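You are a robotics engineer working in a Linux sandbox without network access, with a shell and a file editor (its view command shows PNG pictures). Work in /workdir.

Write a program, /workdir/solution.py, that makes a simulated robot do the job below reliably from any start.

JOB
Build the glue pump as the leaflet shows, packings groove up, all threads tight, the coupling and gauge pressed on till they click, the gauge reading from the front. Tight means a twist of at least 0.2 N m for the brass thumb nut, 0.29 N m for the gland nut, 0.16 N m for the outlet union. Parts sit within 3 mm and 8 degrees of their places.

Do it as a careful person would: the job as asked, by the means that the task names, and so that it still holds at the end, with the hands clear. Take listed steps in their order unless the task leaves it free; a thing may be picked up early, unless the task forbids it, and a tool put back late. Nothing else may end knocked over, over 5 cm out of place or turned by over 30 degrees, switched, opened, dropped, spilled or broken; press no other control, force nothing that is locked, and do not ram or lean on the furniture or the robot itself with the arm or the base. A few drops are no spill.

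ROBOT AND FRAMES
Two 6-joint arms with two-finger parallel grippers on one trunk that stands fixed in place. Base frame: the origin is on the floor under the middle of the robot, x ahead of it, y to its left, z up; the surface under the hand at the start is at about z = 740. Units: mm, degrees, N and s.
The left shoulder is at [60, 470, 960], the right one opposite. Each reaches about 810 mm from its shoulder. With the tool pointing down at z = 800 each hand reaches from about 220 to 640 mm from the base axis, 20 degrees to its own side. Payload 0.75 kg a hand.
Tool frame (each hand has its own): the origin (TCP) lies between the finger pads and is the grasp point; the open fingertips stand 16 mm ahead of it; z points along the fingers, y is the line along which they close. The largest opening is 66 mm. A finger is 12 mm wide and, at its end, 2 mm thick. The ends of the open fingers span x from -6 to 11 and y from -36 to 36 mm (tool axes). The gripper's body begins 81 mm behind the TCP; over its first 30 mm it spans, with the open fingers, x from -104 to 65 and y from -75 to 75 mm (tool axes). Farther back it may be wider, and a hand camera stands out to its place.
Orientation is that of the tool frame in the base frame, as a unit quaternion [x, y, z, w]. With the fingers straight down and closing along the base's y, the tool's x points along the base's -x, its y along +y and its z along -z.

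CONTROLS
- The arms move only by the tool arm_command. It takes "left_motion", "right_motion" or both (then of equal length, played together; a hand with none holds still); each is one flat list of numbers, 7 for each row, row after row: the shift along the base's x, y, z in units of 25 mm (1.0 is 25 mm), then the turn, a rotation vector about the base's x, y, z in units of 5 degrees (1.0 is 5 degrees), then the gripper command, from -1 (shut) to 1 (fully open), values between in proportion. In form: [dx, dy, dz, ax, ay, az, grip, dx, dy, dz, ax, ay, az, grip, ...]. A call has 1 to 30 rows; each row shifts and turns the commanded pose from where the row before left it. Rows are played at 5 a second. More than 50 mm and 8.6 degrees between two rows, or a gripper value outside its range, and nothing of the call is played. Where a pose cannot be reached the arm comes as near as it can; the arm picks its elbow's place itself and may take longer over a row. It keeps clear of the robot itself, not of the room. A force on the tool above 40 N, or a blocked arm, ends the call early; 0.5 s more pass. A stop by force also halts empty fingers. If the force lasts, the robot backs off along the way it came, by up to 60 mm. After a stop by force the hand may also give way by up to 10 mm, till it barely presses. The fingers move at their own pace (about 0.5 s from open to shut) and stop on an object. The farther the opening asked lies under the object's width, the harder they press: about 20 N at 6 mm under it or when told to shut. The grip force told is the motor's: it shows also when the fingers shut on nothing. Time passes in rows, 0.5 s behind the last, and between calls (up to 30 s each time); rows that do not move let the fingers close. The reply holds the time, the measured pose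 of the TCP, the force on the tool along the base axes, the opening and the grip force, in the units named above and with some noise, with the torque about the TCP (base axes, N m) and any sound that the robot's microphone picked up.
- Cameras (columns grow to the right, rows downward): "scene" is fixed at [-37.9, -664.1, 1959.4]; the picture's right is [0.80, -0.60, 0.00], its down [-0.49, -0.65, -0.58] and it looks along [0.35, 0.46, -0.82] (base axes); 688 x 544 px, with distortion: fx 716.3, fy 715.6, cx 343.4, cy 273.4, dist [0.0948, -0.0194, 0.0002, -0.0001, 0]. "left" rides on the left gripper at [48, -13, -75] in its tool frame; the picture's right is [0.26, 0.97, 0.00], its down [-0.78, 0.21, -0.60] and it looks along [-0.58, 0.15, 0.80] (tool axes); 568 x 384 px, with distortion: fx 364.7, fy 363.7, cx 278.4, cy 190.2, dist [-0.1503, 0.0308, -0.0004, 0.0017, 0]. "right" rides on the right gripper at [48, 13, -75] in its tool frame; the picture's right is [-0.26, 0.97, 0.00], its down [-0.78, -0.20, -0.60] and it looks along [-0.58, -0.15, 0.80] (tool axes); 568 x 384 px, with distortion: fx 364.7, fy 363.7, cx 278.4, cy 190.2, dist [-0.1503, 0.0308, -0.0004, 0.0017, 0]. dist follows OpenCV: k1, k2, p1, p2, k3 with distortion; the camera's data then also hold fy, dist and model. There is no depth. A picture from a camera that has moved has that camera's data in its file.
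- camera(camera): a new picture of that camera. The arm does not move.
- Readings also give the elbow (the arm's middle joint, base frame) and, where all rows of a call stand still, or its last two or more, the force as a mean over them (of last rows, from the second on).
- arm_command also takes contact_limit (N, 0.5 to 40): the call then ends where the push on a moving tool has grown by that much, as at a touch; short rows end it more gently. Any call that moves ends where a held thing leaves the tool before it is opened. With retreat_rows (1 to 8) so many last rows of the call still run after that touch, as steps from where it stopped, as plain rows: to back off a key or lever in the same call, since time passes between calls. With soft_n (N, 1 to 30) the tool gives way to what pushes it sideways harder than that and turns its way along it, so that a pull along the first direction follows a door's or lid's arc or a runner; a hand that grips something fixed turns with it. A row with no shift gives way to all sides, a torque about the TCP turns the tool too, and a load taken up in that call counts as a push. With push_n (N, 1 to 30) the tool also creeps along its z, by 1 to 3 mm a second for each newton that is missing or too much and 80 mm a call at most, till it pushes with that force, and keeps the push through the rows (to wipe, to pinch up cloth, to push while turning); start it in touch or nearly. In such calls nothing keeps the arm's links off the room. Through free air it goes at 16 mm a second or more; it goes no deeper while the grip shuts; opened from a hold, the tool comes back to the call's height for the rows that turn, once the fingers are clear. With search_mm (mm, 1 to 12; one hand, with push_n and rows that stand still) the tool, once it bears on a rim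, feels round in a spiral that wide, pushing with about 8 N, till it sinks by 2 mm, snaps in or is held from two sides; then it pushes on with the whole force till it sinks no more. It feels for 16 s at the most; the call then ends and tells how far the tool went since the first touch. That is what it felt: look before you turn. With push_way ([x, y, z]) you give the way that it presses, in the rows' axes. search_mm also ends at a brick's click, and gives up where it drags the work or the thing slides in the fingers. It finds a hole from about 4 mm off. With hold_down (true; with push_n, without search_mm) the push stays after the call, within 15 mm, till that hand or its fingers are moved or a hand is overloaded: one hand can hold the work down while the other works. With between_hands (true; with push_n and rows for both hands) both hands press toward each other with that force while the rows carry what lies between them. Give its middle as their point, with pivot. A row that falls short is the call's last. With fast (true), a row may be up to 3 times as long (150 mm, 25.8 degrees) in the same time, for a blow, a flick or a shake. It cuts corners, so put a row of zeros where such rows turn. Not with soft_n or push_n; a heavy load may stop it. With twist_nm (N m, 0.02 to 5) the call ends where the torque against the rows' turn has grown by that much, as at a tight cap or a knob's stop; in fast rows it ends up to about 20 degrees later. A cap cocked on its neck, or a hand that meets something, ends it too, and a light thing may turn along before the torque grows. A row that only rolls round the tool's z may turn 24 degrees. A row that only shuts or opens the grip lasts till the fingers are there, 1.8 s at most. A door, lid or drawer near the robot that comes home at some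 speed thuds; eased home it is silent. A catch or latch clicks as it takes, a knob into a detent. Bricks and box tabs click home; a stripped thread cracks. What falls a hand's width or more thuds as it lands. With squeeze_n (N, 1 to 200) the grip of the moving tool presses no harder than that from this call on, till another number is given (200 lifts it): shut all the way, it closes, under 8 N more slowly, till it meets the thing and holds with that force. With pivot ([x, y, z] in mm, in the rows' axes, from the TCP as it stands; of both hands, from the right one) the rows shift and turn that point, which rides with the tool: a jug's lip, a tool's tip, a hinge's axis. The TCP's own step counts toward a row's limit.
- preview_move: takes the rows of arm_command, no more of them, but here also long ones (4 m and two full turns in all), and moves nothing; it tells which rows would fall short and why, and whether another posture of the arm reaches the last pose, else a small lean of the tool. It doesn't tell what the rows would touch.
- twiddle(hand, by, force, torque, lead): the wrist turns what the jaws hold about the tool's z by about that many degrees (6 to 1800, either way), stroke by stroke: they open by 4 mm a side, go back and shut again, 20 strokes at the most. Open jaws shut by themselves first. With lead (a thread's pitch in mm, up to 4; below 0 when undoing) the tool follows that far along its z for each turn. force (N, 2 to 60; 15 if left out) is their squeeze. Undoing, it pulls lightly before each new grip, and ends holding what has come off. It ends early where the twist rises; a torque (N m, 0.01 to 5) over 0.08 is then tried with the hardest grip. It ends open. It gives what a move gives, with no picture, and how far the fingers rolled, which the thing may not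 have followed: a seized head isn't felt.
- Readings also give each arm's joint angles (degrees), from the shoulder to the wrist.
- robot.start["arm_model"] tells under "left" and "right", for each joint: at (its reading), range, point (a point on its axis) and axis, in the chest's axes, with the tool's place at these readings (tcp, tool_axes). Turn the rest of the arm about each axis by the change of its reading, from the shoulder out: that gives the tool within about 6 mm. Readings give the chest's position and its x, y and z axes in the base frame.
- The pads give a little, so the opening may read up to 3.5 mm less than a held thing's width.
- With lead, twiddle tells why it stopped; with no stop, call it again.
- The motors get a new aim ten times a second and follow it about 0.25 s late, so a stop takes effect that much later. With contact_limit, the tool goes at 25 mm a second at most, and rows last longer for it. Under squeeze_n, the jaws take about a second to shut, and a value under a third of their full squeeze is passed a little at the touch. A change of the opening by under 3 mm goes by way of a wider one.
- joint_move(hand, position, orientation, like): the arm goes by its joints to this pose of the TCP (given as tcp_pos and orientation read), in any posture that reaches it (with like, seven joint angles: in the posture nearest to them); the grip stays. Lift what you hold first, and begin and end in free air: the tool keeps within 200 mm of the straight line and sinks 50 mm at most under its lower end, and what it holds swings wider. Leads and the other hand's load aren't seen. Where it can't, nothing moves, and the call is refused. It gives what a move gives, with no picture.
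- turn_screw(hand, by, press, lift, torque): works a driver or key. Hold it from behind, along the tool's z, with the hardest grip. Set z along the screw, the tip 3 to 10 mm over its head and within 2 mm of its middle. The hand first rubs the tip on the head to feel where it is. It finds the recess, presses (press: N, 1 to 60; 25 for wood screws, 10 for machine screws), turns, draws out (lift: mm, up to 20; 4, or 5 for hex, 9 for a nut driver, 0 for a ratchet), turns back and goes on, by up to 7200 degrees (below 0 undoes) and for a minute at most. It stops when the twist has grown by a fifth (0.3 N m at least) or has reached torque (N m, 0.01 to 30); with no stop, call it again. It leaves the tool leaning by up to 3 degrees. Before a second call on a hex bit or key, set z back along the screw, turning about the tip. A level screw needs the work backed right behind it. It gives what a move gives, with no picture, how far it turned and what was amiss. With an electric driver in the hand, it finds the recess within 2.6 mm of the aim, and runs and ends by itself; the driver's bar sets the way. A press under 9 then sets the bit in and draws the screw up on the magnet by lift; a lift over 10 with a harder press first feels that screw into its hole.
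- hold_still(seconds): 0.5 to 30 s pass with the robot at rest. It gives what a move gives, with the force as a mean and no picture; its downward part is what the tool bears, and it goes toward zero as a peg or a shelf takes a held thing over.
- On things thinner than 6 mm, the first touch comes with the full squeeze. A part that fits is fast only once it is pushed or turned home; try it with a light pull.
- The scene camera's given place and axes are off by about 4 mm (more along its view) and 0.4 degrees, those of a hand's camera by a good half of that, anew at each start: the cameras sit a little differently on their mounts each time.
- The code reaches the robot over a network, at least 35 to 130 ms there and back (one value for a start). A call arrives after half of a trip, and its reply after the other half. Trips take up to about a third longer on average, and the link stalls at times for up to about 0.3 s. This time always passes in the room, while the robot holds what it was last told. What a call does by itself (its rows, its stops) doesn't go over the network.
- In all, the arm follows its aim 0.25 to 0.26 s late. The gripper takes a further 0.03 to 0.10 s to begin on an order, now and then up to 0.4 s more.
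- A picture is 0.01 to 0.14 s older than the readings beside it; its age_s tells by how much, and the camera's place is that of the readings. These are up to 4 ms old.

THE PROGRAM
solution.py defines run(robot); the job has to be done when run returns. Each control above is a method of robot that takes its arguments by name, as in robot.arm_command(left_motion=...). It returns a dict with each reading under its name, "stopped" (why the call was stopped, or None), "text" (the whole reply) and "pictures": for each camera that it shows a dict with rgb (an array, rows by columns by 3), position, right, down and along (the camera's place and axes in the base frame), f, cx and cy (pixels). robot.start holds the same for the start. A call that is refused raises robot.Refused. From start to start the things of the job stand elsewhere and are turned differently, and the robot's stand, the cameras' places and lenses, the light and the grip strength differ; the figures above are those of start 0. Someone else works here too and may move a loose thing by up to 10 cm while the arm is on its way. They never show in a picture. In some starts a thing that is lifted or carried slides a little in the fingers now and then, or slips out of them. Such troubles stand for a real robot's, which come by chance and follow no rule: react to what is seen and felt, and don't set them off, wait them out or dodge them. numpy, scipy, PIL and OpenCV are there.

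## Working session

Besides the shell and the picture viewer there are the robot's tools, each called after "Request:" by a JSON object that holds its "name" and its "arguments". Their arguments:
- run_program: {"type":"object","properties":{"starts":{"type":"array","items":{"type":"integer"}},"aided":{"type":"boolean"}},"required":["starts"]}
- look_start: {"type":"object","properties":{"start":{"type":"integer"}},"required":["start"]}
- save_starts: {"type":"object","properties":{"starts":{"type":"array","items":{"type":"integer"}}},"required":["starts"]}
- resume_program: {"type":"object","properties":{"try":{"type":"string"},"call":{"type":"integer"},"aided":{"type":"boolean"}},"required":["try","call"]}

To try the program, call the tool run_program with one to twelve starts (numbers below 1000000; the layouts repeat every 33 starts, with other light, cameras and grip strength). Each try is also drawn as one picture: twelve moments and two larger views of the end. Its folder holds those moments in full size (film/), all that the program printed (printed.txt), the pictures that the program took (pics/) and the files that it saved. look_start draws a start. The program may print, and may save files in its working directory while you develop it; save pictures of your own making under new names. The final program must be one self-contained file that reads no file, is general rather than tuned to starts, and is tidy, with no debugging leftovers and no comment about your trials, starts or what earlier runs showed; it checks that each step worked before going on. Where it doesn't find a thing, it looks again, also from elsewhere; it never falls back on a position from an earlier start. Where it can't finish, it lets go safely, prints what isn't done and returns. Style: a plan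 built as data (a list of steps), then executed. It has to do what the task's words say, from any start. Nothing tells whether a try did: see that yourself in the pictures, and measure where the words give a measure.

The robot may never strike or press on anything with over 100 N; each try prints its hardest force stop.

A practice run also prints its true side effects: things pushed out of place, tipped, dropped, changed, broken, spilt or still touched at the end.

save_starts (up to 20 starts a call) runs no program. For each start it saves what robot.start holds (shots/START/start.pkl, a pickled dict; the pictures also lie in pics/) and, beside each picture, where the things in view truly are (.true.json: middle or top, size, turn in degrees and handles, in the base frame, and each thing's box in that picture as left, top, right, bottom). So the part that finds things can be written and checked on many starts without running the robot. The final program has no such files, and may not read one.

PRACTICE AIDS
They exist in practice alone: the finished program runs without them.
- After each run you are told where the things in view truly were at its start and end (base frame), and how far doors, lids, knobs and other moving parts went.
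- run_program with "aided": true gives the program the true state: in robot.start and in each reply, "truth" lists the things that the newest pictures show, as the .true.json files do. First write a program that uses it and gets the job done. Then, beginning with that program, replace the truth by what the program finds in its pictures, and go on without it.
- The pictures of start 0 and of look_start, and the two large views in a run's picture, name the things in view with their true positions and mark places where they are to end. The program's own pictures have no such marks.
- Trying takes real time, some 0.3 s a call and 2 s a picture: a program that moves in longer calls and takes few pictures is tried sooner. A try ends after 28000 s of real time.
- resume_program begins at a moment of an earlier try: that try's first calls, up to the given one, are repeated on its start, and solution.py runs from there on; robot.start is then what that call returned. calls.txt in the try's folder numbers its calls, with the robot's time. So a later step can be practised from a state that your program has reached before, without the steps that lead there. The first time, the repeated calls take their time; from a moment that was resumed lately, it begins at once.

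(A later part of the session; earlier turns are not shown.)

```bash
cd /workdir; for f in lab.py x.py mock.py pic.py data.py ov.py n.sh s.sh sheet.py; do echo "=== $f"; cat dev/$f; done; echo; cat tmp/t8.py; ls runs; free -m
```

```text
=== lab.py
"""development harness: notes, overlays, checkpoints"""
import sys,pickle,time,builtins,os; sys.path[:0]=['/workdir/dev','/workdir/src']
import numpy as np,cv2
np.set_printoptions(suppress=True,precision=1,linewidth=200,floatmode='fixed')
LOG=[]; N=[0]
class Rec:
    def __init__(s,robot): s._r=robot; s.start=robot.start; s.Refused=robot.Refused; s.n=0; s.last=None; s.log=[]
    def __getattr__(s,n):
        if n.startswith('__'): raise AttributeError(n)
        f=getattr(s._r,n)
        def g(**kw):
            r=f(**kw); s.n+=1; s.last=r
            if 'truth' in r: s.truth=r['truth']
            t=r['text']; extra=[l for l in t.split('\n') if not any(l.startswith(k) for k in('clock','left_','right_','chest'))]
            with open('replies.txt','a') as o: o.write(f"{s.n} {n} {({k:v for k,v in kw.items() if 'motion' not in k})} t={r.get('clock')} {' | '.join(extra) if n!='camera' else ''}\n")
            return r
        return g
ROBOT=[None]
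def fmt(v): return f'{v:.2f}' if isinstance(v,(float,np.floating)) else str(v)
def lab_truth(robot,goal):
    return ' '.join(f"{t['name'].split()[-1]}({t['centre'][0]:.0f},{t['centre'][1]:.0f},{t['centre'][2]-740:.0f} t{t['tilt']} y{t['yaw']:.0f})" for t in getattr(robot,'truth',[]) if NAMES.get(t['name'])==goal.kind.name and np.linalg.norm(np.array(t['centre'][:2])-goal.base[:2])<25)
NAMES={'pump foot':'pump foot','ceramic valve seat':'valve seat','large steel ball':'large ball','brass ball cage':'ball cage','pump cylinder':'cylinder','orange gasket':'gasket','pump piston':'piston','top casting':'top casting','support ring':'support ring','blue packing':'blue packing','white packing':'white packing','small steel ball':'small ball','brass thumb nut':'thumb nut','gland nut':'gland nut','red rod coupling':'coupling','outlet union':'outlet union','pressure gauge':'gauge'}
builtins.lab_truth=lab_truth
def note(tag,view=None,*bodies,**kw):
    if 'state' in kw:
        job=kw['state']; k=len(job.pump.kind.pieces)-6
        with open(f'cp_{k}.pkl','wb') as f: P(f).dump((ROBOT[0].n,job))
        kw=dict(step=k,clock=job.active.reply['clock'] if job.active else 0)
    s=f"{ROBOT[0].n if ROBOT[0] else ''} {tag} "+' '.join(f'[{b.kind.name} {b.base} s{b.support:.2f} v{b.shown:.2f}]' for b in bodies)+' '+' '.join(f'{k}={fmt(v)}' for k,v in kw.items())
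    if view is not None:
        N[0]+=1; s+=f' #{N[0]}'; sc=1.5; W=np.array([567,383]); im=cv2.resize(np.ascontiguousarray(view.rgb[::-1,::-1,::-1]),None,fx=sc,fy=sc,interpolation=cv2.INTER_CUBIC)
        for b in bodies:
            for p in view.edges(b,[o for o in bodies if o is not b],5)[1]: cv2.circle(im,tuple(((W-p+.5)*sc*16-8).astype(int).tolist()),12,(255,0,255),-1,cv2.LINE_AA,4)
        os.makedirs('ov',exist_ok=True); cv2.putText(im,f'{N[0]} {tag}',(5,20),0,.7,(0,255,255),2); cv2.imwrite(f'ov/{N[0]:03d}.jpg',im)
        r=view.arm.robot; view.arm.robot=None
        pickle.dump((tag,view,[(b.kind.name,b.base,b.axes) for b in bodies]),open(f'ov/{N[0]:03d}.pkl','wb')); view.arm.robot=r
    with open('notes.txt','a') as o: o.write(s+'\n')
builtins.note=note
import b_shapes
KINDS={k.name:k for k in vars(b_shapes).values() if isinstance(k,b_shapes.Kind)}
class P(pickle.Pickler):
    def persistent_id(s,o):
        if isinstance(o,Rec): return 'robot'
        if isinstance(o,b_shapes.Kind) and KINDS.get(o.name) is o: return o.name
        if isinstance(o,np.ndarray) and o.shape[:2]==(384,568): return 'none'
class U(pickle.Unpickler):
    def persistent_load(s,i): return ROBOT[0] if i=='robot' else None if i=='none' else KINDS[i]
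def save(name,state):
    with open(f'cp_{name}.pkl','wb') as f: P(f).dump((ROBOT[0].n,state))
    note('checkpoint '+str(name))
def restore(path):
    n,state=U(open(path,'rb')).load()
    if ROBOT[0]: ROBOT[0].n=n
    return state
def begin(robot): ROBOT[0]=Rec(robot); return ROBOT[0]
import a_arm
_follow=a_arm.Arm.go
def follow(self,path,*a,**kw):
    q0=self.joints.copy(); a0=self.aim.copy(); r=_follow(self,path,*a,**kw)
    with open('follow.txt','a') as o: o.write(f"{ROBOT[0].n if ROBOT[0] else 0} {self.name[0]} n{len(path)} "+' '.join(k+'='+','.join(f'{x:.2f}' for x in v) for k,v in dict(want=path[-1]-q0,daim=self.aim-a0,got=self.joints-q0,lead=self.aim-self.joints,sag=self.sag,fr=self.friction,q=self.joints).items())+'\n')
    return r
a_arm.Arm.go=follow
=== x.py
import lab; from f_job import *
import f_job
def load(path):
    H=lab.restore(path)
    for v in H.views.values():
        v.rgb=np.zeros((384,568,3),np.uint8); v.free=v.beside_fingers()
    return H
def go_on(job,upto=99):
    left=PLAN[len(job.pump.kind.pieces)-6:upto]
    try:
        while left:
            job.carry_out(left[0]); del left[0]; note("DONE",state=job)
    except Trouble as t: print("Not done",t)
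    job.park()
=== mock.py
"""offline dry run of the planner: no contacts, no vision"""
import sys,pickle,json,glob,time,os,builtins; sys.path[:0]=['/workdir/dev','/workdir/src']
import lab; from f_job import *
import f_job,c_sight,e_hands,a_arm
KIND={n:lab.KINDS[k] for n,k in lab.NAMES.items()}
def things(s):
    T={}
    for f in glob.glob(f'/workdir/shots/{s}/pics/*.true.json'):
        d=json.load(open(f))
        for t in (d if isinstance(d,list) else d['things']): T[t['name'],round(t['centre'][0]/4),round(t['centre'][1]/4)]=t
    return list(T.values())
class Mock:
    class Refused(Exception): pass
    def __init__(s,n):
        s.start=pickle.load(open(f'/workdir/shots/{n}/start.pkl','rb')); s.start.setdefault('text',''); s.k={h:Arm(s,h) for h in('left','right')}
        s.q={h:a.joints.copy() for h,a in s.k.items()}; s.c={h:a.forward(a.joints)[:2] for h,a in s.k.items()}; s.a=dict(s.q); s.op={h:66. for h in s.k}; s.t=0; s.n=0; s.job=None; s.worst={}
    def reply(s,text=''):
        r=dict(stopped=None,text=text,clock=round(s.t))
        for h,a in s.k.items():
            p,R,_=a.forward(s.q[h]); r.update({h+'_tcp_pos':p,h+'_orientation':Rotation.from_matrix(R).as_quat(),h+'_joint angles':np.insert(s.q[h],2,0).tolist(),h+'_opening':s.op[h],h+'_contact_force':np.zeros(3),h+'_wrist_torque':np.zeros(3),h+'_finger_force':0})
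        return r
    def move(s,h):
        a=s.k[h]; s.a[h]=a.inverse(*s.c[h],s.a[h]); sh=a.shares(s.q[h]); c=s.a[h]-sh[0]*a.SAG; s.q[h]=np.clip(s.q[h],c-sh[1]*a.FRICTION,c+sh[1]*a.FRICTION)
        s.bad('limit',-np.minimum(s.a[h]-a.limits[:,0],a.limits[:,1]-s.a[h]).min()); s.bad('body',into_body(a,s.q[h])-3)
        if s.job and s.job.world.parts:
            p,R,_=a.forward(s.q[h]); P=p+hand_points(s.op[h])@R.T; W=s.job.world; x,y,r,top=s.job.pillars(s.job.bodies()).T[:,:,None]
            far=(np.hypot(x-p[0],y-p[1])>35)[:,0]
            s.bad('hit',-np.maximum(np.hypot(P[:,0]-x,P[:,1]-y)-r,P[:,2]-top)[far].min()+2)
            s.bad('wall',P[:,1].max()-W.wall+5); s.bad('leaflet',-(W.distances(W.from_leaflet,P)+np.minimum((P[:,2]-TABLE)/5,40))[P[:,2]<1010].min(initial=99)); s.bad('table',TABLE-P[:,2].min())
    def bad(s,k,v):
        if v>0: s.worst[k]=max(s.worst.get(k,0),round(v))
    def arm_command(s,left_motion=None,right_motion=None,fast=False,**kw):
        h='left' if left_motion else 'right'; rows=np.reshape(left_motion or right_motion,(-1,7)); s.n+=1; m=3 if fast else 1
        assert len(rows)<=30
        if (norm(rows[:,:3],axis=1)*25>50*m).any() or (norm(rows[:,3:6],axis=1)*5>8.6*m).any(): raise s.Refused('row too long')
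        for r in rows:
            p,R=s.c[h]; s.c[h]=(p+r[:3]*25,turn(r[3:6]*5)@R); s.op[h]=(r[6]+1)*33 or s.width; s.move(h); s.t+=.2
        s.t+=.6
        return s.reply()
    def joint_move(s,hand,position,orientation,like):
        s.c[hand]=np.array(position),Rotation.from_quat(orientation).as_matrix(); s.move(hand); s.t+=1; return s.reply()
    def hold_still(s,seconds): return s.reply()
    def camera(s,camera):
        a=s.k[camera]; p,R,_=a.forward(s.q[camera]); C=R@a.mount[1]; s.pics+=1
        return dict(pictures={camera:dict(s.start['pictures'][camera],position=p+R@a.mount[0],right=C[:,0],down=C[:,1],along=C[:,2])})
    pics=0; width=20
def fit(self,guess,others=(),*a,near=None,**kw):
    b=Body(guess.kind,guess.base,guess.axes); b.support=.6; b.shown=self.edges(b,others,8,near)[3]; return b
View.fit=fit; World.find_heading=staticmethod(lambda *a:None)
View.needle=lambda self,g:np.arange(360)==int(NEEDLE+heading(g.axes[:,0]))%360
Grip.holds=lambda s,o:True
def survey(job):
    M=job.robot; W=job.world; T=things(M.layout); rng=np.random.default_rng(M.layout)
    for a in job.arms: a.regain_aim(); a.go(a.swing(*job.listed_pose(a,*PARK))); job.look(a)
    for t in T:
        k=KIND.get(t['name'])
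        if k:
            ax=spin(t['yaw']); b=np.r_[t['centre'][:2],TABLE]-(ax@[0,11,0] if k is FOOT else 0)
            if sum(p.kind is k for p in W.parts)<LOOSE.get(k,1) and all(norm(p.base-b)>10 for p in W.parts): W.parts.append(Body(k,b,ax))
    for k,c in LOOSE.items():
        while sum(p.kind is k for p in W.parts)<c:
            b=np.r_[rng.uniform(230,540),rng.uniform(-400,550),TABLE]
            if all(norm(p.base-b)>p.kind.radius+k.radius+35 for p in W.parts): W.parts.append(Body(k,b,spin(rng.uniform(0,360))))
    W.wall=max(max(p.base[1] for p in W.parts)+70,600); F=job.pump.base; leaf=(W.GRID[...,0]>max(F[0]+170,575))&(abs(W.GRID[...,1]-F[1])<150)
    for p in W.parts: leaf&=norm(W.GRID-p.base,axis=2)>70
    W.from_leaflet=(ndimage.distance_transform_edt(~leaf)-ndimage.distance_transform_edt(leaf))*5; W.from_clutter=W.from_leaflet*0+99
Job.survey=survey
def dry(n,verbose):
    M=Mock(n); M.layout=n; job=M.job=Job(M); out=[]; st={'turned':0}
    def note(tag,view=None,*b,**kw):
        if tag=='plan': out.append(f"{kw['arm'][0]}{kw['lean']}:{kw['cost'][0]:.0f}{'R' if kw['relay'] is not None else ''}")
        if tag=='strokes': out.append(f"S{kw['arm'][0]}{kw['lean']}/{kw['first']-kw['last']}:{kw['cost']:.0f}"); st['turned']=0
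        if tag=='stroke': st['turned']=kw['turned']
        if tag=='TROUBLE': out.append('!'+str(kw['why']))
        if tag in('aim','pick') and b[0].shown<(.15 if tag=='aim' else .6): out.append(f'{tag}{b[0].shown:.2f}')
    builtins.note=note; Arm.twist=lambda s:.5*(job.turned>1400); Arm.push=lambda s,*a:s.heard.append('heard: snap')
    job.survey(); t0=time.time(); line=[]
    for step in PLAN:
        M.worst={}; out.clear(); M.width=GRIPS[step.kind].width
        try: job.carry_out(step)
        except Trouble as t: out.append('FAIL'); job.load=None; job.pump.kind=job.pump_with(step).kind
        line.append(step.kind.name.split()[-1][:4]+' '+' '.join(out)+(str(M.worst).replace("'",'').replace(' ','') if M.worst else ''))
    print(n,f't={M.t:.0f} calls={M.n} pics={M.pics} cpu={time.time()-t0:.0f} |',' | '.join(line),flush=True)
if __name__=='__main__':
    builtins.print_=print; f_job.print=lambda *a:None
    for n in sys.argv[1:]: dry(int(n),0)
=== pic.py
import sys,pickle,glob,json,time,re; sys.path[:0]=['/workdir/dev','/workdir/src']
import lab
from f_job import *
from sheet import sheet
from data import draw,NAMES
class R: pass
def pictures(run):
    out=[]
    for f in sorted(glob.glob(f'/workdir/runs/{run}/pics/*.json'),key=lambda f:int(f.split('/')[-1].split('_')[0])):
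        if 'true' in f: continue
        n,h=f.split('/')[-1][:-5].split('_'); p=json.load(open(f)); p['file']=f[:-4]+'png'; out.append((int(n),h,p))
    return out
def survey_views(run,count=20):
    P=pictures(run); st=pickle.load(open(f"/workdir/shots/{int(run.split('start')[1])%33}/start.pkl",'rb')); r=R(); r.start=st
    A={h:Arm(r,h) for h in('left','right')}; V=[]
    for n,h,p in [x for x in P if x[0]>0 and x[1]!='scene'][:count]:
        p['rgb']=cv2.imread(p['file'])[...,::-1].copy(); a=A[h]; hand=camera_axes(p)@a.mount[1].T
        a.joints=a.solve(p['position']-hand@a.mount[0],hand); V.append(View(a,p))
    return A,V
=== data.py
import sys,pickle,glob,time; sys.path[:0]=['/workdir/dev','/workdir/src','/workdir/tmp']
from d_world import *
from sheet import sheet
np.set_printoptions(suppress=True,precision=2,linewidth=190)
NAMES={'pump foot':FOOT,'ceramic valve seat':SEAT,'large steel ball':LARGE_BALL,'brass ball cage':CAGE,'pump cylinder':CYLINDER,'orange gasket':GASKET,'pump piston':PISTON,'top casting':CASTING,'support ring':RING,'blue packing':BLUE,'white packing':WHITE,'small steel ball':SMALL_BALL,'brass thumb nut':NUT,'gland nut':GLAND,'red rod coupling':COUPLING,'outlet union':UNION,'pressure gauge':GAUGE}
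class R: pass
def load(run,tags=('survey',)):
    st,log,D=pickle.load(open(glob.glob(f'/workdir/runs/{run}/log.pkl')[0],'rb')); r=R(); r.start=st
    A={h:Arm(r,h) for h in('left','right')}; V=[]; T={}
    for n,t,kw,rep in log:
        for th in rep.get('truth',[]): T[(th['name'],round(th['centre'][0]),round(th['centre'][1]))]=th
        if 'left_tcp_pos' in rep:
            for a in A.values(): a.read(rep)
        if n=='camera' and kw['camera']!='scene' and (tags is None or t in tags):
            a=A[kw['camera']]; V.append(View(a,rep['pictures'][kw['camera']])); V[-1].tag=t
    return A,V,list(T.values())
def draw(v,bodies,sc=1,label=None,others=()):
    im=cv2.resize(np.ascontiguousarray(v.rgb[::-1,::-1,::-1]),None,fx=sc,fy=sc,interpolation=cv2.INTER_CUBIC); W=np.array([567,383])
    for b in bodies:
        for p in v.edges(b,[o for o in others if o is not b])[1]: cv2.circle(im,tuple(((W-p+.5)*sc*16-8).astype(int).tolist()),8,(255,0,255),-1,cv2.LINE_AA,4)
        if label: cv2.putText(im,label(b),tuple(((W-v.pixels(b.mark()))*sc+[12,-4]).astype(int).tolist()),0,.4,(0,255,255),1)
    return im
=== ov.py
import sys,glob,cv2; sys.path[:0]=['/workdir/dev']
from sheet import sheet
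d=glob.glob(f'/workdir/runs/{sys.argv[1]}*')[0]; fs=[f'{d}/ov/{i:03d}.jpg' for i in eval(sys.argv[2])]
ims=[i for i in map(cv2.imread,fs) if i is not None]; c=int(sys.argv[3]); sheet(ims,c,'/workdir/tmp/a.jpg',float(sys.argv[4]) if len(sys.argv)>4 else min(1,1700/c/852))
=== n.sh
#!/bin/bash
# notes of a run: n.sh RUN_start from to [width]
d=/workdir/runs/$1; sed 's/np.float64//g; s/np.int64//g; s/  */ /g; s/(the readings are from after the stop)//; s/; the commanded pose is now the measured one//' $d/notes.txt | awk -v a=${2:-0} -v b=${3:-99999} '$1>=a && $1<=b' | cut -c1-${4:-200}
=== s.sh
#!/bin/bash
# s.sh RUN "kind" stepno [lines] [width]
bash /workdir/dev/n.sh $1 0 99999 330 | awk -v k="$2" -v n=$3 'n>1 && $0 ~ "DONE step="(n-1)" "{f=1;next} n==1{f=1} f{print} $0 ~ "DONE step="n" "{exit}' | grep -v "trim tries=[0-2]\|pump \[pump" | sed 's/\[pump[a-z ]* \[[^]]*\] \(s[0-9.]*\)[^]]*\]/P\1/; s/\[[a-z][a-z ]* \[[^]]*\] \(s[0-9.]*\) \(v[0-9.]*\)\]/\1 \2/; s/cost=((\([0-9]*\)[^,]*,/c\1/; s/all=.*truth//; s/least=.*//' | cut -c1-${5:-125} | head -${4:-30}
=== sheet.py
import sys,pickle,cv2,numpy as np
def sheet(ims,cols,out,scale=1,tags=None):
    L=[]
    for i,im in enumerate(ims):
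        im=cv2.resize(np.ascontiguousarray(im),None,fx=scale,fy=scale,interpolation=cv2.INTER_CUBIC if scale>1 else cv2.INTER_AREA)
        if tags: cv2.putText(im,str(tags[i]),(4,16),0,0.55,(0,255,255),1)
        L.append(im)
    H=max(i.shape[0] for i in L);W=max(i.shape[1] for i in L)
    L=[cv2.copyMakeBorder(i,0,H-i.shape[0],0,W-i.shape[1],0) for i in L]
    while len(L)%cols: L.append(L[0]*0)
    cv2.imwrite(out,np.vstack([np.hstack(L[i:i+cols]) for i in range(0,len(L),cols)]))
if __name__=='__main__':
    log=pickle.load(open(sys.argv[1]+'/log.pkl','rb'))
    idx=eval(sys.argv[2]); cols=int(sys.argv[3]); sc=float(sys.argv[4])
    idx=[i for i in idx if i<len(log)]
    sheet([log[i]['pic']['rgb'][::-1,::-1,::-1] if log[i]['hand']!='scene' else log[i]['pic']['rgb'][:,:,::-1] for i in idx],cols,'/workdir/tmp/a.jpg',sc,[f"{i} {log[i]['tag']}" for i in idx])

import sys; sys.path[:0]=['dev']
from pic import *
np.set_printoptions(precision=2)
for s in (1,2,3,6,8,12,13,20):
    A,V=survey_views(f'029_start{s}'); W=World(list(A.values())); S=[x for v in V for x in sightings_in(v,[*LOOSE,FOOT])]; W.take_stock(V,S)
    for v in V: v.arm.robot=None
    with open(f'tmp/sv{s}.pkl','wb') as f: lab.P(f).dump(W)
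    if s==12: W.parts.append(Body(COUPLING,[243,-193,740]))
    print(s,'missing',[k.name for k in LOOSE if sum(p.kind is k for p in W.parts)<LOOSE[k]],'merits',' '.join(f"{p.kind.name.split()[-1][:4]}:{sum(x.merit for x in S if x.kind is p.kind and norm(x.place()-p.base)<12):.1f}" for p in W.parts),flush=True)
    for p in W.parts:
        if p.kind is COUPLING:
            print('   ',[(tint_of(sample(v.picture,v.pixels(p.mark()[None]))[0])-tint_of(v.table_colour())).round(2).tolist() for v in V if v.shows(v.pixels(p.mark()[None]))[0]].__repr__().replace('000000','')[:0], *[tint_of(sample(v.picture,v.pixels(p.mark()[None]))[0])-tint_of(v.table_colour()) for v in V if v.shows(v.pixels(p.mark()[None]))[0]])
002_start1
004_start0
005_start0
006_start0
007_start0
008_start0
009_start0
010_start0
011_start0
012_start0
013_start1
013_start5
013_start7
014_start14
014_start16
014_start19
014_start25
014_start26
014_start28
014_start3
014_start32
014_start5
014_start9
015_start19
016_start19
017_start19
018_start19
019_start19
020_start19
021_start19
022_start19
022_start3
023_start19
024_start19
024_start3
025_start19
026_start19
027_start19
028_start19
029_start1
029_start12
029_start13
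029_start2
029_start20
029_start3
029_start6
029_start8
030_start8
031_start8
032_start8
               total        used        free      shared  buff/cache   available
Mem:            3984         300        3759          13          97        3684
Swap:              0           0           0
```

```bash
cd /workdir; ls runs/029_start2 | head -30; cat runs/029_start2/printed.txt | head -30; cat solution.py
```

```text
calls.txt
cp_1.pkl
cp_2.pkl
film
film.png
follow.txt
notes.txt
ov
pics
printed.txt
replies.txt
solution.py
the valve seat did not go on; trying again
the valve seat did not go on; trying again
the left arm was stopped: stopped in row 6 (left hand): the held thing left the tool; the commanded pose is now the measured one; trying again
the ball cage could not be picked up; trying again
the ball cage could not be picked up; trying again
the ball cage could not be picked up
Not done: ball cage, cylinder, gasket, piston, top casting, thumb nut, thumb nut, thumb nut, support ring, blue packing, white packing, blue packing, gland nut, coupling, small ball, outlet union, gauge
import sys; sys.path[:0]=['/workdir/dev','/workdir/src']
import lab,builtins,x
from f_job import *
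class Out(Exception): pass
def run(robot):
    robot=lab.begin(robot); job=x.load('/workdir/runs/029_start8/cp_7.pkl')
    old=builtins.note
    def hook(tag,*a,**k):
        old(tag,*a,**k)
        if tag=='stroke' and k['turned']>=2100: raise Out
    builtins.note=hook
    try: job.carry_out(PLAN[7])
    except Out: pass
    arm=job.active; step=PLAN[7]; goal=job.place_of(step)
    arm.set_grip(37); arm.lift(20); lab.save('tight',job)
    def trial(tag,X,H,deg,stepdeg,twid=None,**kw):
        grip=Grip(27,H,x=X); axes=hand_axes(318,0)
        view=job.look_at_pump(arm,axes,step,goal); seen=view.fit(goal,[job.pump],6,(4,4,1.5,1,1,1)); before=job.truth(goal)
        arm.grip=37; job.lower(arm,np.zeros(3),grip.tool_at(seen.base,axes),axes,16)
        miss=(arm.pose()[0]-grip.tool_at(seen.base,axes))@axes
        arm.set_grip(0,squeeze_n=200); op=arm.opening; j0=arm.joints[5]; t0=arm.twist(); st=''
        if twid:
            r=robot.twiddle(hand=arm.name,by=deg,force=60,torque=twid,lead=1.2); arm.read(r); arm.lose_aim()
            st=[l for l in r['text'].split('\n') if not l.startswith(('left_','right_','chest'))]
        else:
            try: arm.play([arm.aim+np.eye(6)[5]*np.sign(arm.axes[5,2])*-a for a in np.arange(stepdeg,deg+.1,stepdeg)],**kw)
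            except Stopped as e: st=str(e)[22:100]
        t1=arm.twist(); op1=arm.opening; j1=arm.joints[5]
        arm.grip=37
        if not arm.sure: arm.aim=arm.joints.copy()
        arm.set_grip(37); arm.lift(20); job.look(arm)
        print(tag,'miss',miss,'rolled',round(j1-j0,1),'twist',round(t0,2),round(t1,2),'op',op,op1,st,before[-7:],job.truth(goal)[-7:])
    for t in (0.1,0.15,0.2,0.25,0.3,0.36): trial(t,3.5,5.5,30,2,twist_nm=t)
    trial('plain slow',3.5,5.5,20,1); trial('plain fast',3.5,5.5,24,8); trial('deep',3.5,2,24,4)
    trial('twid',3.5,5.5,60,0,0.2); trial('twid',3.5,5.5,60,0,0.3)
```

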